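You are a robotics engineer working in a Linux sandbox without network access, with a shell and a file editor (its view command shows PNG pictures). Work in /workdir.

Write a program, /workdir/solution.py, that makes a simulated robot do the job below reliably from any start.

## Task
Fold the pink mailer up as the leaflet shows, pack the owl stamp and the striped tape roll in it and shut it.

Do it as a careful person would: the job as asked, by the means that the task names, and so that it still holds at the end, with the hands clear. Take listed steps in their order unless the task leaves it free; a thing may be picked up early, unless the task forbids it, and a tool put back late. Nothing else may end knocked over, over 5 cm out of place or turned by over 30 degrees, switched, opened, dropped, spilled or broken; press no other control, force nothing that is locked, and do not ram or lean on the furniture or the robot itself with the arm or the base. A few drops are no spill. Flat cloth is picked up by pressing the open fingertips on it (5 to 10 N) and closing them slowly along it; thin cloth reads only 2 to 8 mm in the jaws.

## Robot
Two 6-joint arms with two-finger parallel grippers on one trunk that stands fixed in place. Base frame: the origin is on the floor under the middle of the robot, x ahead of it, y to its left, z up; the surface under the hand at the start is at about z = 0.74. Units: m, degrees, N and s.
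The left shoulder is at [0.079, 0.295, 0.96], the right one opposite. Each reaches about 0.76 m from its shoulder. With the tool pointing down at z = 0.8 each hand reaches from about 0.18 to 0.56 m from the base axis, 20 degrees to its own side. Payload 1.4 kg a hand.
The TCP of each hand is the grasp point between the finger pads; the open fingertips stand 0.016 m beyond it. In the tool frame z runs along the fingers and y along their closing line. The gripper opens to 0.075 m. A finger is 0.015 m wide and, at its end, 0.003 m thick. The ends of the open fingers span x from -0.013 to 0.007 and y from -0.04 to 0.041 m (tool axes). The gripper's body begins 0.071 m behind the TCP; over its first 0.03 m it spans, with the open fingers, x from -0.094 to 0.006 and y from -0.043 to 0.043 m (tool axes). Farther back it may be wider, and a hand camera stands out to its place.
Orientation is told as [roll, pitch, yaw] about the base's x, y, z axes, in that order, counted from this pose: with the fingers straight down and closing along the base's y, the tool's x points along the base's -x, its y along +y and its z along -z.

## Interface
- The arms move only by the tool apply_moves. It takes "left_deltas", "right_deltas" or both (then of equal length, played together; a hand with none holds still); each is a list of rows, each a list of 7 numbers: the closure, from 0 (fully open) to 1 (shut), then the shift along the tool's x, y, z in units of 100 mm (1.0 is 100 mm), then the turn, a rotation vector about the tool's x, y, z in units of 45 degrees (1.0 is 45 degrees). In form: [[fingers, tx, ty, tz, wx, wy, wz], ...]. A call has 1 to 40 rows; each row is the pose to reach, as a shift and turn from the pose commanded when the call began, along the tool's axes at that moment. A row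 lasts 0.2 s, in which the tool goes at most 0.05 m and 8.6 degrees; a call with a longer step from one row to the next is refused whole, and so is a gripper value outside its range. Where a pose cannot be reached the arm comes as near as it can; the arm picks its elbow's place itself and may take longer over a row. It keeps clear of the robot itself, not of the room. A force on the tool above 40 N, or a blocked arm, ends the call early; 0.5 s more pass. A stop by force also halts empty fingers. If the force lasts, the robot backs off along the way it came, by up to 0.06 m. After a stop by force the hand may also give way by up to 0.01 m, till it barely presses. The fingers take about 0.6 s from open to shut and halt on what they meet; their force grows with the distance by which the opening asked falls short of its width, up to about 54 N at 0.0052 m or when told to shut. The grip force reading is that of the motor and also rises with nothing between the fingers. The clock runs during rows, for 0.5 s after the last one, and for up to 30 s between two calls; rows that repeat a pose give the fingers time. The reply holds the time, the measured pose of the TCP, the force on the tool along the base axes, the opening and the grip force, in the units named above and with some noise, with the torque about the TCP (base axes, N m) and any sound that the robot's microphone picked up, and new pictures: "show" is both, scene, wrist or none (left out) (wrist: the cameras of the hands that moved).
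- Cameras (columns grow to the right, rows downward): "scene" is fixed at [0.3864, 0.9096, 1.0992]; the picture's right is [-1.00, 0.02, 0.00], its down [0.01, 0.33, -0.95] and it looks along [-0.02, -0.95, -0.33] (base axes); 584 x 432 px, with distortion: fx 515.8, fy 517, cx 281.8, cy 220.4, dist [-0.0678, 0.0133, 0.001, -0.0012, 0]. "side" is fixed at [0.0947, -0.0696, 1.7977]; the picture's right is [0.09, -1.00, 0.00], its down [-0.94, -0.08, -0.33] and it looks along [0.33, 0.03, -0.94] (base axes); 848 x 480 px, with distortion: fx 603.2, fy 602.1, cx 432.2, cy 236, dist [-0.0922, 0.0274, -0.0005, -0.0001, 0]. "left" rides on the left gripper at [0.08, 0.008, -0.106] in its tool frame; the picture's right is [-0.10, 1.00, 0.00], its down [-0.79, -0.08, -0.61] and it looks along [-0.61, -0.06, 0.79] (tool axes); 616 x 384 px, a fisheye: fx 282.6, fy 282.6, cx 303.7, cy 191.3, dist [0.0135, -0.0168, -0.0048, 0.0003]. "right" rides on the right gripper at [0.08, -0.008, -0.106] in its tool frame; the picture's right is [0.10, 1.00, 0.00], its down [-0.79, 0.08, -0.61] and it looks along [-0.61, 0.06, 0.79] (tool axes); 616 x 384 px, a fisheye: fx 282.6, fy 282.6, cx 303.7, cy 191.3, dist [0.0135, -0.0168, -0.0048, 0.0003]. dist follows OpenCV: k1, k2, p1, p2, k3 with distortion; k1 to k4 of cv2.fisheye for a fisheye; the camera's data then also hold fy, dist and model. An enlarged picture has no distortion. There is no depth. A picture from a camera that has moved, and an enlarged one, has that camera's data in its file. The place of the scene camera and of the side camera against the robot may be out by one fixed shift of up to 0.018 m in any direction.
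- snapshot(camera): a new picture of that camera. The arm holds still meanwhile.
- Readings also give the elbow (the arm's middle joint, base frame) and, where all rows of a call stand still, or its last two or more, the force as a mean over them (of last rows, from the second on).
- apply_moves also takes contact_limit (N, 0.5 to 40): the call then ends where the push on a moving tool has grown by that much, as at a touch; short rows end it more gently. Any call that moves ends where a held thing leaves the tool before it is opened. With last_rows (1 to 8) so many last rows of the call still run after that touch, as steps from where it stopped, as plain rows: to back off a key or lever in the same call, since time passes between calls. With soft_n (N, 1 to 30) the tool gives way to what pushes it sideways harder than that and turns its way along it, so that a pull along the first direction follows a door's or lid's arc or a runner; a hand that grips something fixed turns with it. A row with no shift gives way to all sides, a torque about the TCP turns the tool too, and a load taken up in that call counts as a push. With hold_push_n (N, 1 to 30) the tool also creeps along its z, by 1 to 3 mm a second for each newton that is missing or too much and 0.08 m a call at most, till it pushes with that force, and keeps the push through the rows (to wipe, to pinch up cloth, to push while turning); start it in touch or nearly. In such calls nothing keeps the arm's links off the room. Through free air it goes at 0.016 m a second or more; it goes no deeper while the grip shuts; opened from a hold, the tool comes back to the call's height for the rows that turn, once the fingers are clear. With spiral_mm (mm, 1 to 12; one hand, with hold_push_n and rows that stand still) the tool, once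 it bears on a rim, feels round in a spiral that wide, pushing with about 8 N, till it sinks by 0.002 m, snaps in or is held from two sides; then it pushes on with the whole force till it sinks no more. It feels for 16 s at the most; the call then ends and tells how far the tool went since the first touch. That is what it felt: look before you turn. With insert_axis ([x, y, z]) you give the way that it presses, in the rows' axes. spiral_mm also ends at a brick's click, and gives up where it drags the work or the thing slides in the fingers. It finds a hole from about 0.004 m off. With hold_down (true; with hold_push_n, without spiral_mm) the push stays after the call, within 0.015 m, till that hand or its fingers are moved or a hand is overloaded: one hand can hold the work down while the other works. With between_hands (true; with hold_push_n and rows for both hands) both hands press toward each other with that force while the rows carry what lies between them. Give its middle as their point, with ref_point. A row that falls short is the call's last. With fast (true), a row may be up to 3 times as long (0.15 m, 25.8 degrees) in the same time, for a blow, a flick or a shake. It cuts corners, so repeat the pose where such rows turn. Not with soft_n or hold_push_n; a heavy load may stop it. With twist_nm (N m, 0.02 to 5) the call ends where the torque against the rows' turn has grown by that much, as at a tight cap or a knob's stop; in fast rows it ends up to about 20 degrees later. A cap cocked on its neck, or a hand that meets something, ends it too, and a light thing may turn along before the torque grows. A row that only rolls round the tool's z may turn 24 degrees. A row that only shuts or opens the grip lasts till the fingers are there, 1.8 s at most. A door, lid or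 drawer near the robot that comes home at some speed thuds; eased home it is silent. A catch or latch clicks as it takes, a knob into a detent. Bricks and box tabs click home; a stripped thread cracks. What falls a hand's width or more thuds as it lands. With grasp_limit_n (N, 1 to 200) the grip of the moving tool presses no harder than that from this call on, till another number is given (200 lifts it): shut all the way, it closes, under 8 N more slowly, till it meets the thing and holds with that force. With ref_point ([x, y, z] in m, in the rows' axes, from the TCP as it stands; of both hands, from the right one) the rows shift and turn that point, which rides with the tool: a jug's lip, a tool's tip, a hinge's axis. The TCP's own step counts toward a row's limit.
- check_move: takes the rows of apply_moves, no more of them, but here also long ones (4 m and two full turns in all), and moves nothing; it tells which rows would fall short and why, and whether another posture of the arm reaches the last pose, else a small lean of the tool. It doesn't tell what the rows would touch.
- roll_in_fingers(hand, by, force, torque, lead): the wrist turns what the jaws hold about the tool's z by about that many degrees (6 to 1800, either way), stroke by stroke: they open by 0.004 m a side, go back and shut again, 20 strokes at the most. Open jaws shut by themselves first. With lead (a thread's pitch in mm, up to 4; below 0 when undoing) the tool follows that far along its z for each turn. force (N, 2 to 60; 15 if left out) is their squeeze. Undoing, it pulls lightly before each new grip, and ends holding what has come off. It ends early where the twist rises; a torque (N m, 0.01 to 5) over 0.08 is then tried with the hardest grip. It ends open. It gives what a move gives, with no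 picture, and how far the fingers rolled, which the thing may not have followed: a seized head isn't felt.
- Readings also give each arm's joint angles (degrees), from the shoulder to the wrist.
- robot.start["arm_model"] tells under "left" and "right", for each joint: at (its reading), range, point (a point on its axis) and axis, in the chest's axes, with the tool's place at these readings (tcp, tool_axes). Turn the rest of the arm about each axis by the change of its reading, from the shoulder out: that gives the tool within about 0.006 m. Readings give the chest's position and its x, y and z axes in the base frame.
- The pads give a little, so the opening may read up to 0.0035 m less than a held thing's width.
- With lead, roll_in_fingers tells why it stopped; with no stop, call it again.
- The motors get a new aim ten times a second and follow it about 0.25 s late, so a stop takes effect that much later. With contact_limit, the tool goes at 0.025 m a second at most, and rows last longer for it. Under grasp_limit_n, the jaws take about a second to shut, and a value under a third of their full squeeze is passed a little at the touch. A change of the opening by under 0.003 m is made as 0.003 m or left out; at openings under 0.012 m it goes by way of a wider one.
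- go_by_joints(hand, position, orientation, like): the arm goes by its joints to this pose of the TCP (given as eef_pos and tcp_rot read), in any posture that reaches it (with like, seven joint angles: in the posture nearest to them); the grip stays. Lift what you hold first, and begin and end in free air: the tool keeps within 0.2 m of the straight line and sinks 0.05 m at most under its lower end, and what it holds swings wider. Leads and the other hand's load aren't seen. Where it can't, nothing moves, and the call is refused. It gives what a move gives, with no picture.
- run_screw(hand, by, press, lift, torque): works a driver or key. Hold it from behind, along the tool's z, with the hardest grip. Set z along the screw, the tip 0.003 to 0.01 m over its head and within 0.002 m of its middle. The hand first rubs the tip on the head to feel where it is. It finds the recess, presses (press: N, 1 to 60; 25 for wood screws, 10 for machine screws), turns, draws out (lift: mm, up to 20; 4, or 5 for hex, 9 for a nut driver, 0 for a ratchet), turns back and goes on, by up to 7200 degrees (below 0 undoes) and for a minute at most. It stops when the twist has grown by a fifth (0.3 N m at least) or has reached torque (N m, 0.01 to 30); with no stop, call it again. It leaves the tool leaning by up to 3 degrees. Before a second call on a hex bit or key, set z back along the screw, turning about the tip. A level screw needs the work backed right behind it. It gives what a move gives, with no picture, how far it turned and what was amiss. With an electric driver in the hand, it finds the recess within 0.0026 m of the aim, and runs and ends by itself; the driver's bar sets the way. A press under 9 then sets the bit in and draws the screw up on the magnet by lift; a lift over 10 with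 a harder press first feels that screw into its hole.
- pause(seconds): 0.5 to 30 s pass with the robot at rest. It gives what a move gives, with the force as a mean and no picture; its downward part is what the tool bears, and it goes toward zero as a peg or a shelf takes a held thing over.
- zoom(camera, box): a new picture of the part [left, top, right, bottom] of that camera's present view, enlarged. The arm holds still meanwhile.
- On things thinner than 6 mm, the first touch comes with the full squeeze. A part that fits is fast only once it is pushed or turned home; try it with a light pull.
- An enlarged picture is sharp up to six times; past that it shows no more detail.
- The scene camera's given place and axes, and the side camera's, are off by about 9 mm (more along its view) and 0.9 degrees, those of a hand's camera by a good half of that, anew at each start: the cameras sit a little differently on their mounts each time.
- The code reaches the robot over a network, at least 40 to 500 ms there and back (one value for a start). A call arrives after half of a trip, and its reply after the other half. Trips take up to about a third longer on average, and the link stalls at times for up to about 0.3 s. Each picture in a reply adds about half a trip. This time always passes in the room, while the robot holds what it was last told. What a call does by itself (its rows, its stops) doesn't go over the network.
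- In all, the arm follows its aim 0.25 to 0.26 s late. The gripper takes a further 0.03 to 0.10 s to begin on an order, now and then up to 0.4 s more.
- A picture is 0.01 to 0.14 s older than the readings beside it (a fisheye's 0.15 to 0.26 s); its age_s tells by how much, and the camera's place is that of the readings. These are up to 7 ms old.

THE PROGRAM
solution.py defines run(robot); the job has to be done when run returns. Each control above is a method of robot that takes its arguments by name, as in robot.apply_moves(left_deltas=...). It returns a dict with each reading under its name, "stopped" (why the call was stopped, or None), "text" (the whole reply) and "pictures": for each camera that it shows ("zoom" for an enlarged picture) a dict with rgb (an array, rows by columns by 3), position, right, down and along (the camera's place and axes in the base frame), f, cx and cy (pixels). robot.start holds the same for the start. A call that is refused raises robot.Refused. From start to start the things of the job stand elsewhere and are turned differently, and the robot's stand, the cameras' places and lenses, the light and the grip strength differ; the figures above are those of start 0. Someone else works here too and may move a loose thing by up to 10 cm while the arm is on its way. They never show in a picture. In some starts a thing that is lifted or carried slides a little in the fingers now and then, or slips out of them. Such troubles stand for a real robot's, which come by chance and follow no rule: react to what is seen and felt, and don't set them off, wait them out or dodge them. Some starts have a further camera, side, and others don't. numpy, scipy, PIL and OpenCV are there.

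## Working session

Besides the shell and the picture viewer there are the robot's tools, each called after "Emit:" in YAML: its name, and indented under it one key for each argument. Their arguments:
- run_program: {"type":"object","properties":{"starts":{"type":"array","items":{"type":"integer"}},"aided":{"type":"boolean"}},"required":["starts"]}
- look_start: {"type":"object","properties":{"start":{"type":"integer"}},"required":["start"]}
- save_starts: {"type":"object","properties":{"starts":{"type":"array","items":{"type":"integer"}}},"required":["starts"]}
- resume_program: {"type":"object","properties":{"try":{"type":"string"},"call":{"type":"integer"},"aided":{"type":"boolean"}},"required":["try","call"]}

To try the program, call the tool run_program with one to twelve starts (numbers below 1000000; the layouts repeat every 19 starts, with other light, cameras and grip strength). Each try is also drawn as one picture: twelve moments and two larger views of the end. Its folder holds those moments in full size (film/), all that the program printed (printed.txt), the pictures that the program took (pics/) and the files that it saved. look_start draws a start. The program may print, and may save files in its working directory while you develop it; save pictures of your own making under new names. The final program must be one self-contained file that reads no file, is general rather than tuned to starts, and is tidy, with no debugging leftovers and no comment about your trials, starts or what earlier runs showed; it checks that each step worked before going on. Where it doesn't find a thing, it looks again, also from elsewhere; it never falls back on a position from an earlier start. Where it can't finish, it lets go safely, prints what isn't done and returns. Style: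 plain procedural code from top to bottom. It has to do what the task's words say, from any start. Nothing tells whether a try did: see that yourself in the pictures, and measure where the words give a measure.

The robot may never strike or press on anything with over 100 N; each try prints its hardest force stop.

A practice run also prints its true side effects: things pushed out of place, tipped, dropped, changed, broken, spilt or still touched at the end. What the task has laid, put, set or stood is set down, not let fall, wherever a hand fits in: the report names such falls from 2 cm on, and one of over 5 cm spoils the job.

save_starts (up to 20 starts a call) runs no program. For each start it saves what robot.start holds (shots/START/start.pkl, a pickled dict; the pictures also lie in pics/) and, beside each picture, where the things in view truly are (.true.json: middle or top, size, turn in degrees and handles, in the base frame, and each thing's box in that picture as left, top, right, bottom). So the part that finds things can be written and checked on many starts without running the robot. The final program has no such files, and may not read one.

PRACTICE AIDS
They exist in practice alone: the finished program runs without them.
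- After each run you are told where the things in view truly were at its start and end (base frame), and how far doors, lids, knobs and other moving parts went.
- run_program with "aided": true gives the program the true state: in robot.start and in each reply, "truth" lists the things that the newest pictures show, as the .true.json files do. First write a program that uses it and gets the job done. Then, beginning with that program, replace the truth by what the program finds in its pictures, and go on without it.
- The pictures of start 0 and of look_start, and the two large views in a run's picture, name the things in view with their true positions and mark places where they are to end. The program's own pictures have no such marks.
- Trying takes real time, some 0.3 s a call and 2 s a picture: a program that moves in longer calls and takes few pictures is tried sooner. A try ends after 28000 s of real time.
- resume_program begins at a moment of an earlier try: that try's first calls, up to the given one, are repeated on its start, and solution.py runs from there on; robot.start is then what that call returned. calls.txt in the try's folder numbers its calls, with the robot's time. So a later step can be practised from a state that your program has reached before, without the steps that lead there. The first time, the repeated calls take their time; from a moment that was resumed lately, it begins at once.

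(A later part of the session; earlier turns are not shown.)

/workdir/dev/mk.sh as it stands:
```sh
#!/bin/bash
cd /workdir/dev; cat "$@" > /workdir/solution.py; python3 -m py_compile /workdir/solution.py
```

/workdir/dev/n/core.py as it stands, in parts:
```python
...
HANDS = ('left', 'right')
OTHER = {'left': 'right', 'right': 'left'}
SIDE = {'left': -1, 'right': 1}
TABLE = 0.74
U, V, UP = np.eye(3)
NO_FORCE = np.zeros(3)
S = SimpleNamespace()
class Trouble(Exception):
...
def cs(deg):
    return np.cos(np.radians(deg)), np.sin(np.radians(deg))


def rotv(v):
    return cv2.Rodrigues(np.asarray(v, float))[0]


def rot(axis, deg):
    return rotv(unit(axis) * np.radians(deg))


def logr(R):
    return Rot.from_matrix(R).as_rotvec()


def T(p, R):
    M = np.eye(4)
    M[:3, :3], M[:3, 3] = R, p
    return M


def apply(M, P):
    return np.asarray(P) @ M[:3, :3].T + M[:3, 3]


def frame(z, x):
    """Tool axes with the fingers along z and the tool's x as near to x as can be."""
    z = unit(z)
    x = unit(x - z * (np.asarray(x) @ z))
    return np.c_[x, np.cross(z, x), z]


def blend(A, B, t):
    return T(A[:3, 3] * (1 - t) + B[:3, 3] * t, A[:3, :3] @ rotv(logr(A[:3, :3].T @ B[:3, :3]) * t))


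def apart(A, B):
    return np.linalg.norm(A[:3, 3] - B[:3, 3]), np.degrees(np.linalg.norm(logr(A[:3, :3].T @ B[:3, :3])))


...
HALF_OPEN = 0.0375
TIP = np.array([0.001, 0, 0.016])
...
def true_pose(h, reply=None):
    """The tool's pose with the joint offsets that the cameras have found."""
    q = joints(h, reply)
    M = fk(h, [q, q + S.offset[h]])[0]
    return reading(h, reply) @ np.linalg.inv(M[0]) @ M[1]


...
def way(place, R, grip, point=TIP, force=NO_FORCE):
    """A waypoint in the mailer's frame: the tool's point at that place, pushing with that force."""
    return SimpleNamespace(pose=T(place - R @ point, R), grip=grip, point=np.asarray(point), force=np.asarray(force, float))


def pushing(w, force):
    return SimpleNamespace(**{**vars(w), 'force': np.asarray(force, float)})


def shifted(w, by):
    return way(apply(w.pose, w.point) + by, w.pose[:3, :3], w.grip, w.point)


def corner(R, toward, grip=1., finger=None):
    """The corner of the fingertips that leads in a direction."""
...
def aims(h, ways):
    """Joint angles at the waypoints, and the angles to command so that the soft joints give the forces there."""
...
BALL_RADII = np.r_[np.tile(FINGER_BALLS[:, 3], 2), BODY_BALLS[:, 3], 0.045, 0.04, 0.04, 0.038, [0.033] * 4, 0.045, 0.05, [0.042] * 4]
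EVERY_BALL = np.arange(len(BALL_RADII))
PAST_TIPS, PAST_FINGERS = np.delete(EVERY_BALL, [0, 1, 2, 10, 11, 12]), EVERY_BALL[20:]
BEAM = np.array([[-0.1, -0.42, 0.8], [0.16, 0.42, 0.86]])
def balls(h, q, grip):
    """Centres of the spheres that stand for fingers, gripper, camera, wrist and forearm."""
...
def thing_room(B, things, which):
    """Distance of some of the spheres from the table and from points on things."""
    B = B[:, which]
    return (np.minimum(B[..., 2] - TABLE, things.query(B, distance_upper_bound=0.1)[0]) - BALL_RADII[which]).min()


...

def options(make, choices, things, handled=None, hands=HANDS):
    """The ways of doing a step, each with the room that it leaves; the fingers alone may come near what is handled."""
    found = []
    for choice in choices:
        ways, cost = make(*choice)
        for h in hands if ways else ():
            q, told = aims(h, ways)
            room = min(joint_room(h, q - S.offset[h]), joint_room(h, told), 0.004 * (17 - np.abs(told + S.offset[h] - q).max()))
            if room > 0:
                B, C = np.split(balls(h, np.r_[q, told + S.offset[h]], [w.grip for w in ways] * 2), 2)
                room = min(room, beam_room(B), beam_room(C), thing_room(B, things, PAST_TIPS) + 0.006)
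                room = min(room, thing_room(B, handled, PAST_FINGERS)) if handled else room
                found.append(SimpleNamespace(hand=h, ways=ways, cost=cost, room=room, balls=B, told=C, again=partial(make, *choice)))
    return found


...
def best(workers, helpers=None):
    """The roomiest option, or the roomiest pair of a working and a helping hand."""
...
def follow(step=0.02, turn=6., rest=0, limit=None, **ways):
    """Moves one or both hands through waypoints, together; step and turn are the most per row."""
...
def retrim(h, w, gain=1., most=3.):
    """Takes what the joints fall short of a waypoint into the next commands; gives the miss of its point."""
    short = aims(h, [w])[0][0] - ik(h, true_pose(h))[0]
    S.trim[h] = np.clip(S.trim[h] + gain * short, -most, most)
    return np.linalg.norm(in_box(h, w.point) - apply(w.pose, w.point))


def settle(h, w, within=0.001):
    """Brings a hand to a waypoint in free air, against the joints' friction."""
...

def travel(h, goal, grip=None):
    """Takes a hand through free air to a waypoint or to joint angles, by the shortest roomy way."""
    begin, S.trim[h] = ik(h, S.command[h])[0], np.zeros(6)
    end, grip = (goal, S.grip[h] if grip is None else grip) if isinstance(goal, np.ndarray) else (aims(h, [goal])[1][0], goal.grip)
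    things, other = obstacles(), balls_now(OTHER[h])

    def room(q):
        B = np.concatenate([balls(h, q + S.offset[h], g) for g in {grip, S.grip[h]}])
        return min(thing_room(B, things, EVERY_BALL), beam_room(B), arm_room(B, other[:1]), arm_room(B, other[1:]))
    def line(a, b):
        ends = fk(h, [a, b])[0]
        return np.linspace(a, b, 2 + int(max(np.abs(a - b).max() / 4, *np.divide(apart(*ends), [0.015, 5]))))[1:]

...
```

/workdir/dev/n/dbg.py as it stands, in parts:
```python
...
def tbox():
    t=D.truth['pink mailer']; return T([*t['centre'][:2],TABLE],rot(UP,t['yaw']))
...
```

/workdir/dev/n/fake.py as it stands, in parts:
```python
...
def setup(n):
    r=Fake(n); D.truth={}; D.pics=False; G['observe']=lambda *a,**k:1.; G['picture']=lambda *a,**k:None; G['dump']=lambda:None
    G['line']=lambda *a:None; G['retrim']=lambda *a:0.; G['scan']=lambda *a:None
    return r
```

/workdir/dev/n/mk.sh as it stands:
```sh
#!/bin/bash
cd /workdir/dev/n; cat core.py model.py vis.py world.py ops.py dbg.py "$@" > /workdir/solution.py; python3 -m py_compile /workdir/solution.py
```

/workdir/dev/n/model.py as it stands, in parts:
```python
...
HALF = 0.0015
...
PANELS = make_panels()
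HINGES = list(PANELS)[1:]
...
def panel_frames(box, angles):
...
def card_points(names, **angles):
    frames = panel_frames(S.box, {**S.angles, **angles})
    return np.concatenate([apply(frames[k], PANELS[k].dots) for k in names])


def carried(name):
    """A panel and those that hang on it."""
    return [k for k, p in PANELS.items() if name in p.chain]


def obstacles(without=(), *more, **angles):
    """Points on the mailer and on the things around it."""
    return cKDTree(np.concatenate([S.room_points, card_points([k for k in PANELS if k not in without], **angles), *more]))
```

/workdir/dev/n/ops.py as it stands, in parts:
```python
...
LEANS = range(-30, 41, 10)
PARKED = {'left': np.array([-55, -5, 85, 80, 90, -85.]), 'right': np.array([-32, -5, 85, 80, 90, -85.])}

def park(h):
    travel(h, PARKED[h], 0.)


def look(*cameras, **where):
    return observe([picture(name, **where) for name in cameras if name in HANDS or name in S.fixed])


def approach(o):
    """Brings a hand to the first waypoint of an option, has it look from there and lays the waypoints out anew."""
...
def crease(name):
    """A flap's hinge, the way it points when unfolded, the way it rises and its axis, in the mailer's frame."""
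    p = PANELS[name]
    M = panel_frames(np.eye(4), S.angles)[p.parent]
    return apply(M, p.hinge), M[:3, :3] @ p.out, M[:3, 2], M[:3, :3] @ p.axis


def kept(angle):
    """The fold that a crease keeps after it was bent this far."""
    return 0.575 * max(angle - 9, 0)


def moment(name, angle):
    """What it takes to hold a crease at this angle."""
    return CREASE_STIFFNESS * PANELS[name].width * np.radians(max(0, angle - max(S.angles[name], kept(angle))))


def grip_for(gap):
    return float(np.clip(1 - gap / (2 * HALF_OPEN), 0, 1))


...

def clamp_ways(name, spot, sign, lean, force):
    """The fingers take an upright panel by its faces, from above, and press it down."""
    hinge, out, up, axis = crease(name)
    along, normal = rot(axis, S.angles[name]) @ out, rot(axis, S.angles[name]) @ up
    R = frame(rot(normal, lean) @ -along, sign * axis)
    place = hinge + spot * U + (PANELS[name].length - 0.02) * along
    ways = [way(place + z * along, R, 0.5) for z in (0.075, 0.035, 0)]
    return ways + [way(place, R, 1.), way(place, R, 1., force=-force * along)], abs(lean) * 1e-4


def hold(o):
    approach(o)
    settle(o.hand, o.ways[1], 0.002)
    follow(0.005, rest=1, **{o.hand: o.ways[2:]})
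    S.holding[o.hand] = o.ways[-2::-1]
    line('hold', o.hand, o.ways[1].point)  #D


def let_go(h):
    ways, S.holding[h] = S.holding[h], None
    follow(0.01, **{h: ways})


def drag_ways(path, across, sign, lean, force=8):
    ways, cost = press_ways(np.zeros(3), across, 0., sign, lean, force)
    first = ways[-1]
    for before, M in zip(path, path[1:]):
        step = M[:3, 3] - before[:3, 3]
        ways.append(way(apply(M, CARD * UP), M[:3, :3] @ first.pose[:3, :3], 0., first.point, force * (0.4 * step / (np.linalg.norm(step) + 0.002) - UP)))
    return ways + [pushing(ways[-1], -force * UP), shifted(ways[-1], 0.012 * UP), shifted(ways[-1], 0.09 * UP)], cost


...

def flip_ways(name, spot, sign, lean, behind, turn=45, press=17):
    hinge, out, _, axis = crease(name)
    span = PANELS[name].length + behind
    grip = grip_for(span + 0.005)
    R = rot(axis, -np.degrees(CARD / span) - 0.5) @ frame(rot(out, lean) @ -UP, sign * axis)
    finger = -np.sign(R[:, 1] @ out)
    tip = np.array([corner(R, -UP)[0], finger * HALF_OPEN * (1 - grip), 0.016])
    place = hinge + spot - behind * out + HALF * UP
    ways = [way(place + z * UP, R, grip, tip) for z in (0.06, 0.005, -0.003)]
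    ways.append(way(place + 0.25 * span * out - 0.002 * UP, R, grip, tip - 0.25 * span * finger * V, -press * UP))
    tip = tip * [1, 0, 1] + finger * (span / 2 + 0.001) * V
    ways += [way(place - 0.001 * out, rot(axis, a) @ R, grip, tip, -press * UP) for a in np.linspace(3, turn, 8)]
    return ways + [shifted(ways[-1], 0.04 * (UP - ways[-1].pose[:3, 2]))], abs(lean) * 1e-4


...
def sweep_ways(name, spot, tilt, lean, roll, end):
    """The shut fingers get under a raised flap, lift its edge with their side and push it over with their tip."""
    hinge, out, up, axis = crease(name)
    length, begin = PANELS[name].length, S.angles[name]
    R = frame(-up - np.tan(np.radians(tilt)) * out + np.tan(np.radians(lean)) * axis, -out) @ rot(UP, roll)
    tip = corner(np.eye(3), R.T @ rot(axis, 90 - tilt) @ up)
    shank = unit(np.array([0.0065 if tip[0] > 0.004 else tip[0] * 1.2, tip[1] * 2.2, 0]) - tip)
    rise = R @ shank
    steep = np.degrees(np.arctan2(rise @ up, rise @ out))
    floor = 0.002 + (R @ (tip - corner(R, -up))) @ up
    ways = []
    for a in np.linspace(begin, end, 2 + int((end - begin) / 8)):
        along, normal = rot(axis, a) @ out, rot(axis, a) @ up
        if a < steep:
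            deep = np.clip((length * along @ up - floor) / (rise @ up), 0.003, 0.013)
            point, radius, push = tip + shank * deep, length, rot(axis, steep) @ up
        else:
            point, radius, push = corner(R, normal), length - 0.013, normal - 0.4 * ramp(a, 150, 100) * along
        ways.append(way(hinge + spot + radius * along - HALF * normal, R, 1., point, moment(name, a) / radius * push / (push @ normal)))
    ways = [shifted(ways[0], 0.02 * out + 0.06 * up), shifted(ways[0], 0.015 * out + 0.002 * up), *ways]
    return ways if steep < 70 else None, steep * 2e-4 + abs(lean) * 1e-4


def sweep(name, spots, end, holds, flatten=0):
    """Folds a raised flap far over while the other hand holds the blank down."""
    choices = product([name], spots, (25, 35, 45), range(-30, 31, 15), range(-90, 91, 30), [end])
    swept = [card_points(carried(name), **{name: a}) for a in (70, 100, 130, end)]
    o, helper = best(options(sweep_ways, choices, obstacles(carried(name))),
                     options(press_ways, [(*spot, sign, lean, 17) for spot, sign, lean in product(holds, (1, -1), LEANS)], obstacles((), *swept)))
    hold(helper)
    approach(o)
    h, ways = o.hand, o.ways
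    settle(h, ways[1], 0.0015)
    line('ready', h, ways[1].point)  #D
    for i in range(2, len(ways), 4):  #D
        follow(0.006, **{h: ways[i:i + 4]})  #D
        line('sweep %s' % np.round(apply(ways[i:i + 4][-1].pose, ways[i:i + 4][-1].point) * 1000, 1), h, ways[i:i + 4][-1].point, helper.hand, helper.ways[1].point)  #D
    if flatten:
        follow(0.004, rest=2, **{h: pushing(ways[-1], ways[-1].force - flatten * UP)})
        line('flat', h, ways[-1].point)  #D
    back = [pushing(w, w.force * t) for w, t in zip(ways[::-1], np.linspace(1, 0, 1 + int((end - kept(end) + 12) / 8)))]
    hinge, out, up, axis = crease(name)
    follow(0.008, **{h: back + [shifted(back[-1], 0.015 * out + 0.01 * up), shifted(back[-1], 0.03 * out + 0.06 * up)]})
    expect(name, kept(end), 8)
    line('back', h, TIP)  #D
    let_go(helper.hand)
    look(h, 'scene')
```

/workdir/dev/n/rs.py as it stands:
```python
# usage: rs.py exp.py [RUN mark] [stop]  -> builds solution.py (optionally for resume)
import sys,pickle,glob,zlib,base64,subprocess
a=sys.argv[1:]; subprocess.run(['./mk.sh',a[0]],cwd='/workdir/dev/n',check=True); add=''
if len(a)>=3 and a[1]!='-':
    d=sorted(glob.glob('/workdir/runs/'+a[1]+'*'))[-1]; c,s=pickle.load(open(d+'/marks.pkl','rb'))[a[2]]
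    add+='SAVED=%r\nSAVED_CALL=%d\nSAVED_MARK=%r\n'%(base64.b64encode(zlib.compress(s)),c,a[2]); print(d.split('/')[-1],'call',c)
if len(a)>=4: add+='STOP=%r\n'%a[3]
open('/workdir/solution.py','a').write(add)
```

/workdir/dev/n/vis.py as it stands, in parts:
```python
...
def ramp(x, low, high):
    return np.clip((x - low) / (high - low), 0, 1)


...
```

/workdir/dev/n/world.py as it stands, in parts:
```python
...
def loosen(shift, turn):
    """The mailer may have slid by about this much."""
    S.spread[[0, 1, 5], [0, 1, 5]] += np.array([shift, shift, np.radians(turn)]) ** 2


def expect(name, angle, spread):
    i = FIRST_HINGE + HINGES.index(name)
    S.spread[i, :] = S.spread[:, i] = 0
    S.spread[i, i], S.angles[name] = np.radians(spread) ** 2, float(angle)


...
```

```bash
cd /workdir/dev/n; python3 - <<'EOF'
s=open('core.py').read()
s=s.replace("""def options(make, choices, things, handled=None, hands=HANDS):
    \"\"\"The ways of doing a step, each with the room that it leaves; the fingers alone may come near what is handled.\"\"\"""","""def options(make, choices, things, handled=None, which=PAST_FINGERS, hands=HANDS):
    \"\"\"The ways of doing a step, each with the room that it leaves; only some spheres have to shun what is handled.\"\"\"""")
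s=s.replace("thing_room(B, handled, PAST_FINGERS)) if handled else room","thing_room(B, cKDTree(handled), which)) if handled is not None else room")
s=s.replace("PAST_TIPS, PAST_FINGERS = np.delete(EVERY_BALL, [0, 1, 2, 10, 11, 12]), EVERY_BALL[20:]","PAST_TIPS, PAST_FINGERS, PAST_HAND = np.delete(EVERY_BALL, [0, 1, 2, 10, 11, 12]), EVERY_BALL[20:], EVERY_BALL[33:]")
s=s.replace('''def travel(h, goal''','''def track(h, ways, step=0.005):
    """Follows waypoints one by one, making up for what the hand falls short of each."""
    for w in ways:
        follow(step, 4, **{h: w})
        line('t %s' % np.round(apply(w.pose, w.point) * 1000), h, w.point)  #D
        retrim(h, w, 0.7, 7)


def travel(h, goal''')
open('core.py','w').write(s)

s=open('ops.py').read()
s=s.replace("np.array([-55, -5, 85","np.array([-80, -5, 85")
a=s.index("def clamp_ways"); b=s.index("def hold(o)")
s=s[:a]+'''def clamp_ways(name, spot, sign, lean, force):
    """The fingers take an upright panel by its faces, from above, and press it down."""
    hinge, out, up, axis = crease(name)
    along, normal = rot(axis, S.angles[name]) @ out, rot(axis, S.angles[name]) @ up
    R = frame(rot(normal, lean) @ -along, sign * axis)
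    place = hinge + spot + (PANELS[name].length - 0.023) * along
    ways = [way(place + z * along, R, 0.55) for z in (0.08, 0.036, 0)]
    return ways + [way(place, R, 1.), way(place, R, 1., force=-force * along)], abs(lean) * 1e-4


def clamps(name, spots, force, *swept):
    return options(clamp_ways, product([name], spots, (1, -1), range(-45, 46, 15), [force]), obstacles([name], *swept), card_points([name]))


'''+s[b:]
a=s.index("def drag_ways"); b=s.index("def flip_ways")
s=s[:a]+'''def carry_ways(name, spot, sign, lean, path):
    ways, cost = clamp_ways(name, spot, sign, lean, 0)
    held, path = ways[-1], [np.linalg.inv(S.box) @ M for M in path]

    def at(M, w):
        return way(apply(M @ w.pose, w.point), M[:3, :3] @ w.pose[:3, :3], w.grip)

    return ways[:-1] + [at(M, held) for M in path] + [at(path[-1], w) for w in ways[2::-1]], cost


def carry(name, spot, places):
    """Slides the blank through some places by an upright flap."""
    path = [S.box]
    for place in places:
        begin, n = path[-1], 1 + int(np.divide(apart(path[-1], place), [0.02, 8]).max())
        path += [blend(begin, place, (i + 1) / n) for i in range(n)]
    o = best(options(carry_ways, product([name], [spot], (1, -1), range(-30, 31, 15), [path]), obstacles(PANELS)))
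    approach(o)
    h, ways = o.hand, o.ways
    settle(h, ways[1], 0.002)
    follow(0.006, rest=1, **{h: ways[2:4]})
    before = true_pose(h)
    follow(0.008, 3, **{h: ways[4:-3]})
    settle(h, ways[-4], 0.003)
    after = true_pose(h)
    line('carried', h, TIP)  #D
    follow(0.01, **{h: ways[-3:]})
    R = rotv(logr(after[:3, :3] @ before[:3, :3].T) * UP)
    S.box = T((apply(after, TIP) - R @ apply(before, TIP)) * [1, 1, 0], R) @ S.box
    print('  box by hand', S.box[:2, 3].round(3), np.degrees(logr(S.box[:3, :3]))[2].round(1))  #D
    S.tb = tbox()  #D
    loosen(0.006, 3)
    look(h, 'scene')


'''+s[b:]
s=s.replace("point, radius, push = corner(R, normal), length - 0.013, normal - 0.4 * ramp(a, 150, 100) * along","point, radius, push = corner(R, normal), length - 0.013, normal")
a=s.index("def sweep(name")
s=s[:a]+'''def plan_sweep(name, spots, end, holds):
    choices = product([name], spots, (25, 35, 45), range(-30, 31, 15), range(-90, 91, 30), [end])
    swept = [card_points(carried(name), **{name: a}) for a in (70, 100, 130, end)]
    return best(options(sweep_ways, choices, obstacles(carried(name))),
                options(press_ways, [(*spot, sign, lean, 17) for spot, sign, lean in product(holds, (1, -1), LEANS)], obstacles((), *swept)))


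def sweep(name, spots, end, holds):
    """Folds a raised flap far over while the other hand holds the blank down."""
    o, helper = plan_sweep(name, spots, end, holds)
    hold(helper)
    approach(o)
    h, ways = o.hand, o.ways
    settle(h, ways[1], 0.0015)
    track(h, ways[2:])
    S.trim[h] *= 0
    back = [pushing(w, w.force * t) for w, t in zip(ways[::-1], np.linspace(1, 0, 1 + int((end - kept(end) + 12) / 8)))]
    hinge, out, up, axis = crease(name)
    follow(0.008, **{h: back + [shifted(back[-1], 0.015 * out + 0.01 * up), shifted(back[-1], 0.03 * out + 0.06 * up)]})
    expect(name, kept(end), 8)
    line('back', h, TIP)  #D
    let_go(helper.hand)
    look(h, 'scene')


def curl_ways(name, spot, radius, sign, lean):
    """One open finger takes a flap round its upright crease; then both pinch it against the panel that it hangs on."""
    hinge, out, up, axis = crease(name)
    rising = axis * np.sign(axis @ UP)
    c, s = cs(lean)
    R = frame(-c * rising - s * out, sign * (c * out - s * rising))
    finger, ways = np.sign(R[:, 1] @ up), []
    for a in np.r_[S.angles[name] - 18, np.arange(S.angles[name], 150, 12), 158]:
        along, normal = rot(axis, a) @ out, rot(axis, a) @ up
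        place = hinge + spot * rising + radius * along - HALF * normal
        grip = grip_for(radius + 0.018 if a < 100 else (place - hinge) @ up + HALF + 0.003 * ramp(a, 140, 100))
        push = moment(name, a) / radius * normal
        ways.append(way(place, R, grip, corner(R, normal, grip, finger), push if a < 100 else (push @ out) * out))
    ways.append(way(hinge + spot * rising - radius * out + 0.003 * up, R, 1., corner(R, -out) * [1, 0, 1]))
    return [shifted(ways[0], -0.07 * R[:, 2] - 0.01 * up), shifted(ways[0], -0.035 * R[:, 2]), *ways], abs(lean) * 5e-5


def plan_curl(name, spot, radius, held, holds, force):
    choices = [(name, spot, radius, sign, lean) for sign, lean in product((1, -1), range(0, 91, 15)) if sign < 0 or lean > 40]
    swept = [card_points([name], **{name: a}) for a in (45, 90, 135, 172)]
    touched = [name, PANELS[name].parent]
    return best(options(curl_ways, choices, obstacles(touched), np.concatenate([card_points(touched), *swept])), clamps(held, holds, force, *swept))


def curl(name, spot, radius, held, holds, force):
    """Folds a flap on an upright panel right over while the other hand steadies the panel."""
    o, helper = plan_curl(name, spot, radius, held, holds, force)
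    hold(helper)
    look(helper.hand, 'scene')
    approach(o)
    h, ways = o.hand, o.ways
    follow(0.01, **{h: ways[1]})
    settle(h, ways[2], 0.002)
    track(h, ways[3:-1])
    follow(0.005, rest=3, **{h: ways[-1]})
    line('pinched', h, ways[-1].point, helper.hand, TIP)  #D
    S.trim[h] *= 0
    back = [pushing(w, NO_FORCE) for w in ways[-2:8:-1]]
    follow(0.008, **{h: back + [shifted(back[-1], -0.07 * back[-1].pose[:3, 2])]})
    expect(name, 100, 8)
    let_go(helper.hand)
    look(h, 'scene')


def raise_ways(lean, end=87, press=9):
    """The hand takes the right back ear and turns the back wall up by it."""
    hinge, out, up, axis = crease('right back ear')
    along, normal = rot(axis, S.angles['right back ear']) @ out, rot(axis, S.angles['right back ear']) @ up
    R = frame(rot(normal, lean * np.sign(np.cross(normal, along) @ V)) @ -along, -V)
    place = hinge + 0.076 * V + 0.024 * along
    ways = [way(place - d * R[:, 2] + z * along, R, grip) for d, z, grip in ((0.05, 0.05, 0.55), (0.03, 0.02, 0.55), (0, 0, 0.55), (0, 0, 1.))]
    hinge, out, up, axis = crease('back wall')
    for a in np.linspace(S.angles['back wall'], end, 12)[1:]:
        turn, bend = rot(axis, a - S.angles['back wall']), moment('back wall', a)
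        pose = T(hinge - turn @ hinge, turn) @ ways[3].pose
        lever = np.interp(a, [40, end], [0.06, moment('back wall', end) / press])
        at = hinge + 0.085 * U - lever * V
        ways.append(way(at, pose[:3, :3], 1., apply(np.linalg.inv(pose), at), -bend / lever * UP))
    return ways, 0.


def raisings():
    swept = np.concatenate([card_points(carried('back wall'), **{'back wall': a}) for a in (30, 60, 87)])
    return options(raise_ways, product((30, 37, 44, 50)), obstacles(carried('back wall')), swept, PAST_HAND, ['right'])


def side_panels(side):
    return [side + k for k in (' outer wall', ' wall top', ' inner wall')]


def side_ways(side, spot, sign, lean, tilt, radius=0.046):
    """One finger lifts a side flap and takes it over the ears; the other comes round outside, and both pinch the double wall."""
    names, (outer, _, inner) = side_panels(side), [PANELS[k] for k in side_panels(side)]
    out, axis, begin = outer.out, outer.axis, sum(S.angles[k] for k in side_panels(side))
    upright, ways = frame(rot(out, lean) @ -UP, sign * axis), []
    finger = -np.sign(upright[:, 1] @ out)
    for total in np.r_[np.linspace(begin, 150, 11), np.linspace(163, 254, 8)]:
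        first = np.interp(total, [begin, begin + 18, 100, 130, 150, 170, 190, 215], [S.angles[names[0]], S.angles[names[0]] + 8, 49, 61, 66, 78, 86, 90])
        second = (total - first) / 2 - 8 * ramp(total - first, 75, 17)
        frames = panel_frames(np.eye(4), {**S.angles, **dict(zip(names, (first, second, total - first - second)))})
        turn = rot(axis, -np.interp(total, [60, 130, 155, 270], [tilt, 45, 45, 0]))
        R, normal = turn @ upright, frames[names[2]][:3, 2]
        edge = total < 100 - tilt
        place = apply(frames[names[2]], inner.hinge + spot + (inner.length if edge else radius) * out - HALF * UP)
        wall = apply(frames[names[0]], outer.hinge + spot + np.linspace(0, outer.length + HALF, 30)[:, None] * out - HALF * UP) - place
        reach = (wall @ turn @ out)[wall @ turn @ UP > -0.003]
        grip = grip_for(reach.max() + 0.002) if total > 160 else ramp(total, 135, 90)
        point = corner(R, normal, grip, finger)
        if edge:
            point = point + (inner.length - radius) * (R.T @ turn @ UP + 0.2 * finger * V)
        ways.append(way(place, R, grip, point, np.interp(total, [begin, 150, 200], [0, 1.6, 1]) * (normal if total < 160 else -UP)))
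    ways.append(way(outer.hinge + spot - 0.0033 * out + (outer.length - radius) * UP, upright, 1., corner(upright, -UP) * [1, 0, 1], -2 * UP))
    return [shifted(ways[0], 0.02 * out + 0.06 * UP), shifted(ways[0], 0.018 * out + 0.002 * UP), *ways], abs(lean) * 5e-5


def side_options(side, **angles):
    choices = product([side], [k * V for k in (-0.02, 0, 0.02)], (1, -1), range(-45, 46, 15), (30, 45))
    things = obstacles(side_panels(side) + [side + ' front ear', side + ' back ear'], **angles)
    return options(side_ways, choices, things, hands=[side])


def roll_side(o):
    approach(o)
    h, ways = o.hand, o.ways
    settle(h, ways[1], 0.0015)
    track(h, ways[2:-1], 0.004)
    follow(0.004, rest=3, **{h: ways[-1]})
    line('pinched', h, ways[-1].point, OTHER[h], TIP)  #D


def lower_ways(spot, lean):
    """The slope of the shut fingers slides down the tuck flap's edge and tips the lid; then their tip takes over."""
    R, ways = frame(rot(U, lean) @ -UP, V), []
    slope = rot(U, lean + 40) @ UP
    for angle in np.linspace(S.angles['lid'], 84, 11):
        frames = panel_frames(np.eye(4), {**S.angles, 'lid': angle})
        along, tip = frames['lid'][:3, 1], np.array([-0.0046, 0, 0.016])
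        if along @ UP > slope @ UP:
            edge = apply(frames['tuck flap'], spot + 0.2703 * V)
            place = edge - slope * np.interp(along @ UP, [slope @ UP, 1], [0.076, 0.025])
        else:
            place = apply(frames['lid'], spot + np.interp(angle, [50, 84], [0.193, 0.18]) * V)
        ways.append(way(place, R, 1., tip, -1.5 * UP))
    return [shifted(ways[0], 0.01 * V + 0.06 * UP), shifted(ways[0], 0.01 * V + 0.01 * UP), *ways], abs(lean - 10) * 1e-4


TENT = [(90, 0), (87, 25), (84, 50), (80, 72), (73, 88), (64, 101), (54, 114), (60, 115), (66, 115)]


def tuck_ways(spot, sign, lean, arm=0.03):
    """Two fingertips bend the tuck flap over the front wall, pinch it into a roof with the lid and lead it in."""
    upright, ways = frame(rot(V, lean) @ -UP, sign * U), []
    finger = np.sign(upright[:, 1] @ V)
    begin = S.angles['lid'] + S.angles['back wall'] - 90
    for lid, tuck in [(a, 0) for a in np.linspace(begin, 80, 4)] + TENT:
        frames = panel_frames(np.eye(4), {**S.angles, 'lid': lid + 90 - S.angles['back wall'], 'tuck flap': tuck})
        on_lid, on_tuck = apply(frames['lid'], spot + (0.2135 - arm) * V), apply(frames['tuck flap'], spot + (0.2135 + arm) * V)
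        span = on_lid - on_tuck
        R, grip = rot(U, np.degrees(np.arctan2(span @ UP, span @ V)) - 6 * (not tuck)) @ upright, grip_for(np.linalg.norm(span) - 0.002)
        point = np.array([corner(R, -UP)[0], finger * HALF_OPEN * (1 - grip), 0.016])
        ways.append(way(on_lid, R, grip, point, np.interp(len(ways), [0, 4, 6, 8, 10], [0, 4, 9, 6, 2]) * -UP))
    for lid in (72, 80, 86, 92):
        frames = panel_frames(np.eye(4), {**S.angles, 'lid': lid + 90 - S.angles['back wall']})
        R, grip = rot(U, np.interp(lid, [66, 90], [10, -15])) @ upright, grip_for(0.05)
        point = np.array([corner(R, -UP)[0], finger * HALF_OPEN * (1 - grip), 0.016])
        ways.append(way(apply(frames['lid'], spot + (0.2135 - arm) * V), R, grip, point, -6 * UP))
    return [shifted(ways[0], -0.06 * ways[0].pose[:3, 2]), shifted(ways[0], -0.012 * ways[0].pose[:3, 2]), *ways], abs(lean) * 1e-4
'''
open('ops.py','w').write(s)
EOF
cat > plans.py <<'EOF'
EAR=0.0775
def ear_holds(s): return [(-s*u*U+0.083*V,a,0.6) for u in (0.,0.03) for a in (U,V)]
FRONT=('front wall',[k*U for k in (-.04,0,.04)],150,[(u*U+0.028*V,U,0.6) for u in (-.04,0,.04)])
def ear_args(side): return (side+' front ear',0.034-0.0,0.033,'front wall',[-SIDE[side]*k*U for k in (0,.02,.04)],8)
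def wing_args(side): return (side+' lid wing',0.06,0.038,'tuck flap',[-SIDE[side]*k*U for k in (0,.02,.04)],2)
EOF
cat > t4.py <<'EOF'
import sys,subprocess
exec(open('fake.py').read())
r=setup(4); G['begin'](r); globals().update(G)
for h in HANDS: S.offset[h]*=0
def tr(f):
    try: o=f(); return '%s%2.0f'%((o[0] if isinstance(o,tuple) else o).hand[0],S.room*1000)
    except Trouble: return ' --'
def side2():
    A=side_options('left'); a=best(A); 
    held=[SimpleNamespace(**{**vars(x),'balls':x.balls[-1:],'told':x.told[-1:]}) for x in A]
    return best(side_options('right'),held)
def row(x,y,yaw):
    S.box=T([x,y,TABLE],rot(UP,yaw)); a=S.angles; a.update(dict.fromkeys(HINGES,0.)); out=[]
    a.update({'left back ear':101,'right back ear':101})
    out.append(tr(lambda:best(options(flip_ways,product(['front wall'],[k*0.045*U for k in (-1,1)],(1,-1),LEANS,[.008]),obstacles()))))
    a.update({'front wall':14,'left inner wall':17,'right inner wall':17})
    out.append(tr(lambda:plan_sweep(*FRONT))); a['front wall']=85
    for s in HANDS: out.append(tr(lambda:plan_curl(*ear_args(s)))); a[s+' front ear']=101
    R=raisings(); out.append(tr(lambda:best(R))); a['back wall']=87
    out.append(tr(lambda:best(side_options('left'),R))); out.append(tr(side2))
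    for s in HANDS: a.update(dict.fromkeys(side_panels(s),90))
    for s in HANDS: out.append(tr(lambda:plan_curl(*wing_args(s)))); a[s+' lid wing']=101
    lid=carried('lid')
    out.append(tr(lambda:best(options(lower_ways,product([k*U for k in (-.03,0,.03)],(0,10,20)),obstacles(lid))))); a['lid']=44
    out.append(tr(lambda:best(options(tuck_ways,product([k*U for k in (-.03,0,.03)],(1,-1),range(-30,31,15)),obstacles(lid+['front wall'])))))
    return out
if __name__=='__main__':
    print('              ffl fsw lea rea rai lsd rsd lwi rwi low tuk')
    for p in eval(sys.argv[1]): print('%.2f %.2f %4d'%p,*row(*p),flush=True)
EOF
sed -i 's/cat core.py model.py vis.py world.py ops.py dbg.py/cat core.py model.py vis.py world.py ops.py dbg.py plans.py/' mk.sh
cat > e1.py <<'EOF'
def first():
    for h in HANDS: park(h)
    look('left','right','scene')
def place(x,y,yaw): carry('left back ear',EAR*V,[T([x,y,TABLE],rot(UP,yaw))])
STEPS=[('first',first)]
EOF
grep -n "rising + radius\|spot \* rising" ops.py | head -3; python3 rs.py e1.py; time python3 t4.py "[(x,y,a) for a in (-60,-90,-120,-140) for x,y in ((.33,.15),(.40,.15),(.40,.05),(.45,.1))]"
```

```text
215:        place = hinge + spot * rising + radius * along - HALF * normal
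219:    ways.append(way(hinge + spot * rising - radius * out + 0.003 * up, R, 1., corner(R, -out) * [1, 0, 1]))
              ffl fsw lea rea rai lsd rsd lwi rwi low tuk
0.33 0.15  -60 l27  --  --  --  --  --  --  --  --  --  --
0.40 0.15  -60 l28 r14  --  --  --  --  --  --  --  --  --
0.40 0.05  -60 l26 r18  --  --  --  --  --  --  -- l 7  --
0.45 0.10  -60 l26 r11  --  --  --  -- r11  --  --  --  --
0.33 0.15  -90 r 9  --  --  --  --  -- r17  --  --  --  --
0.40 0.15  -90 l 7 r 7  --  --  --  -- r17  --  --  --  --
0.40 0.05  -90 l23 l 9  --  --  --  -- r17  --  --  --  --
0.45 0.10  -90  -- r11  --  --  --  -- r17  --  --  --  --
0.33 0.15 -120 r21 l 7  --  --  --  --  --  --  --  -- r30
0.40 0.15 -120 r28 l 1  --  --  --  -- r 5  --  --  -- r39
0.40 0.05 -120 r26 l18  --  --  --  -- r 2  --  --  -- r17
0.45 0.10 -120 r28 l18  --  --  --  -- r15  --  --  --  --
0.33 0.15 -140 r14 l19  --  --  --  --  --  --  --  --  --
0.40 0.15 -140 r24 l15  --  --  --  --  --  --  --  -- r43
0.40 0.05 -140 r23 l24  --  --  --  --  --  --  --  -- r41
0.45 0.10 -140 r28 l10  --  --  --  --  --  --  --  -- r50
real	0m58.073s
user	0m56.992s
sys	0m0.177s
```

```bash
cd /workdir/dev/n; sed -i "s/0.034-0.0,0.033/0.0856,0.033/; s/lid wing',0.06,0.038/lid wing',0.1745,0.038/" plans.py
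cat > why.py <<'EOF'
NAMES=['f%d'%i for i in range(10)]*2+['body']*9+['motor','st1','st2','cam','J5a','J5b','J4a','J4b']+['fore%d'%i for i in range(5)]+['up%d'%i for i in range(5)]
def why_options(make,choices,things,handled=None,which=PAST_FINGERS,hands=HANDS,n=3):
    rows=[]
    for c in choices:
        ways,cost=make(*c)
        for h in hands if ways else ():
            q,told=aims(h,ways); lo,hi=S.arm[h].range.T; Q=np.r_[q,told]
            jr=0.002*np.minimum(Q-lo-[0,0,14,0,8,0],hi-Q-[0,0,0,0,8,0]); i,j=np.unravel_index(jr.argmin(),jr.shape)
            p=[(jr.min(),'J%d@%d=%.0f'%(j+1,i%len(q),Q[i,j]))]; B=balls(h,q,[w.grip for w in ways])
            o=np.maximum(BEAM[0]-B,B-BEAM[1]); d=np.linalg.norm(np.maximum(o,0),axis=-1)+np.minimum(o.max(-1),0)-BALL_RADII
            def add(d,w,t): i,j=np.unravel_index(d.argmin(),d.shape); p.append((d.min(),'%s:%s@%d'%(t,NAMES[w[j]],i)))
            add(d,EVERY_BALL,'beam'); w=PAST_TIPS; add(B[:,w,2]-TABLE-BALL_RADII[w]+.006,w,'table'); add(things.query(B[:,w])[0]-BALL_RADII[w]+.006,w,'thing')
            if handled is not None: add(cKDTree(handled).query(B[:,which])[0]-BALL_RADII[which],which,'held')
            p.sort(); rows.append((p[0][0],h[0],[x if isinstance(x,str) else np.round(x,3) for x in c if not isinstance(x,(str,list))],['%.0f %s'%(a*1000,b) for a,b in p[:3]]))
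    rows.sort(key=lambda r:-r[0]); print('  #',make.__name__)
    for h in 'lr':
        for r in [r for r in rows if r[1]==h][:n]: print('    ',r[1],*r[2],'|',*r[3],sep='  ')
def explain(n=2):
    o=G['options']
    def both(make,choices,*a,**k): choices=list(choices); why_options(make,choices,*a,n=n,**k); return o(make,choices,*a,**k)
    G['options']=globals()['options']=both
EOF
cat > t8.py <<'EOF'
exec(open('t4.py').read().split("if __name__")[0]); exec(open('why.py').read()); explain(int(sys.argv[2]))
print(S.arm['left'].range.T,S.arm['right'].range.T)
print(row(*eval(sys.argv[1])))
EOF
python3 rs.py e1.py; python3 t8.py "(.40,.1,-120)" 2
```

```text
[[-148 -88 2 -88 2 -118]
 [173 118 175 88 178 118]] [[-148 -88 2 -88 2 -118]
 [173 118 175 88 178 118]]
  # flip_ways
      l  [0.045 0 0]  -1  40  0.008  |  -31 J4@12=103  -7 table:f7@11  -1 thing:f7@2
      l  [0.045 0 0]  -1  30  0.008  |  -35 J4@12=105  6 thing:f7@11  7 table:f6@11
      r  [0.045 0 0]  -1  -20  0.008  |  28 thing:f4@11  29 table:f4@11  66 beam:cam@3
      r  [0.045 0 0]  -1  -30  0.008  |  26 thing:f4@11  27 table:f4@11  59 beam:cam@3
  # sweep_ways
      l  [-0.04 -0 -0]  35  -30  -90  150  |  26 J3@1=162  35 table:f4@2  52 beam:body@1
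      l  [-0.04 -0 -0]  35  -15  90  150  |  22 table:f3@2  34 J3@1=158  45 beam:cam@1
      r  [-0.04 -0 -0]  35  30  60  150  |  16 beam:J5b@1  32 table:f4@2  39 J3@0=36
      r  [-0.04 -0 -0]  35  30  90  150  |  4 beam:cam@0  35 table:f4@2  58 thing:f4@20
  # press_ways
      l  [0 0.028 0]  [1 0 0]  0.6  1  0  17  |  29 thing:f4@2  37 table:f3@2  45 J4@0=66
      l  [0 0.028 0]  [1 0 0]  0.6  1  10  17  |  27 thing:f4@2  42 table:f3@2  77 J4@0=49
      r  [0.04 0.028 0]  [1 0 0]  0.6  1  20  17  |  18 thing:f3@2  44 J4@0=66  46 table:f3@2
      r  [0.04 0.028 0]  [1 0 0]  0.6  1  10  17  |  16 thing:f5@2  35 J4@0=71  42 table:f3@2
  # curl_ways
      l  0.086  0.033  -1  0  |  56 held:body@17  63 table:f3@2  68 thing:f3@17
      l  0.086  0.033  -1  15  |  47 held:body@17  54 thing:f6@4  55 table:f3@4
      r  0.086  0.033  -1  0  |  -314 J3@4=-141  -69 beam:up2@9  -65 table:up0@4
      r  0.086  0.033  -1  15  |  -501 J3@0=-234  -70 table:up0@15  -64 beam:up2@13
  # clamp_ways
      l  [0.04 0 0]  -1  0  8  |  50 thing:f6@3  57 J6@2=90  62 held:body@2
      l  [0.02 0 0]  1  -15  8  |  48 thing:f5@3  61 held:body@2  63 J6@4=-86
      r  [0.02 0 0]  -1  15  8  |  53 thing:f3@3  59 J4@0=59  61 held:body@2
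      r  [0 0 0]  -1  30  8  |  47 thing:cam@2  51 held:cam@2  78 table:f4@2
  # curl_ways
      l  0.086  0.033  -1  0  |  14 beam:f7@2  56 held:body@17  63 table:f3@2
      l  0.086  0.033  -1  15  |  0 beam:f7@1  47 held:body@17  54 thing:f6@4
      r  0.086  0.033  1  45  |  -19 beam:cam@0  35 held:body@17  36 thing:cam@14
      r  0.086  0.033  1  60  |  -28 beam:cam@0  -5 thing:cam@15  12 table:cam@4
  # clamp_ways
      l  [-0.02 -0 -0]  1  -15  8  |  48 J6@0=-94  53 thing:f4@2  61 held:body@2
      l  [-0.04 -0 -0]  1  0  8  |  48 thing:f4@2  59 J6@2=-89  62 held:body@2
      r  [0 0 0]  -1  15  8  |  46 J4@0=65  47 thing:f4@3  61 held:body@2
      r  [-0.02 -0 -0]  -1  30  8  |  39 held:cam@2  41 thing:cam@2  78 table:f4@2
  # raise_ways
      r  30  |  -166 J3@0=-67  -41 held:J5a@6  3 thing:f4@14
      r  37  |  -189 J3@0=-79  -36 held:J5b@6  -10 beam:up2@0
  # side_ways
      l  [0 0.02 0]  -1  -45  30  |  17 table:cam@2  21 thing:f7@19  51 J5@11=35
      l  [-0 -0.02 -0]  -1  -30  30  |  15 thing:f4@20  30 table:f4@2  56 J5@11=38
  # side_ways
      l  [0 0.02 0]  -1  -45  30  |  17 table:cam@2  21 thing:f7@19  51 J5@11=35
      l  [-0 -0.02 -0]  -1  -30  30  |  15 thing:f4@20  30 table:f4@2  56 J5@11=38
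  # side_ways
      r  [-0 -0.02 -0]  -1  -15  30  |  5 thing:st2@20  10 beam:body@1  10 J6@0=-113
      r  [0 0.02 0]  -1  0  30  |  3 thing:st2@21  20 beam:body@1  21 J6@0=-107
  # curl_ways
      l  0.174  0.038  -1  0  |  -107 J3@0=-38  -3 thing:body@17  46 held:body@17
      l  0.174  0.038  -1  15  |  -143 J3@0=-56  3 thing:f4@17  37 beam:up3@0
      r  0.174  0.038  -1  0  |  -441 J3@0=-204  -68 beam:up2@10  -50 table:up0@9
      r  0.174  0.038  -1  15  |  -622 J3@0=-295  -65 beam:up2@17  -40 table:up0@17
  # clamp_ways
      l  [0.04 0 0]  1  30  2  |  -73 J4@0=124  18 held:body@2  49 thing:f6@3
      l  [0.04 0 0]  1  45  2  |  -73 J4@0=125  3 held:body@2  23 thing:f7@3
      r  [0.04 0 0]  1  -45  2  |  57 held:body@2  66 thing:f4@3  95 J4@0=40
      r  [0.02 0 0]  1  -45  2  |  46 held:body@2  66 thing:f4@3  92 J4@0=42
  # curl_ways
      l  0.174  0.038  -1  0  |  -110 J3@0=-39  -3 thing:body@17  46 held:body@17
      l  0.174  0.038  -1  15  |  -148 J3@0=-58  3 thing:f4@17  17 beam:up1@0
      r  0.174  0.038  1  60  |  3 thing:f5@17  23 held:body@17  77 J3@6=136
      r  0.174  0.038  1  75  |  2 held:body@17  3 thing:f5@17  49 J3@0=150
  # clamp_ways
      l  [-0.04 -0 -0]  -1  -30  2  |  -75 J4@0=125  18 held:body@2  49 thing:f6@3
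      l  [-0.04 -0 -0]  -1  -45  2  |  -76 J4@0=126  3 held:body@2  23 thing:f7@3
      r  [0 0 0]  1  -45  2  |  41 held:body@2  66 thing:f4@3  88 J4@0=44
      r  [-0.02 -0 -0]  1  -45  2  |  39 held:body@2  66 thing:f4@3  76 J3@0=54
  # lower_ways
      l  [0.03 0 0]  20  |  -115 J6@0=-175  39 thing:f3@12  99 beam:body@12
      l  [0.03 0 0]  10  |  -115 J6@0=-176  46 thing:f3@12  102 beam:up4@0
      r  [0.03 0 0]  20  |  -60 J3@0=-14  39 thing:f3@12  73 beam:up4@0
      r  [0.03 0 0]  10  |  -83 J3@0=-26  46 thing:f3@12  69 beam:up4@0
  # tuck_ways
      l  [0.03 0 0]  1  -30  |  -175 J3@0=-72  -3 beam:up3@0  15 thing:f7@18
      l  [-0.03 -0 -0]  -1  30  |  -178 J3@0=-73  -31 beam:up2@0  15 thing:f7@18
      r  [0.03 0 0]  1  30  |  31 J4@0=72  49 thing:f4@18  83 beam:cam@9
      r  [0 0 0]  1  30  |  17 J4@0=79  61 thing:f4@18  77 beam:up4@0
['r28', 'l18', 'l29', ' --', ' --', ' --', 'r 5', ' --', ' --', ' --', 'r31']
```

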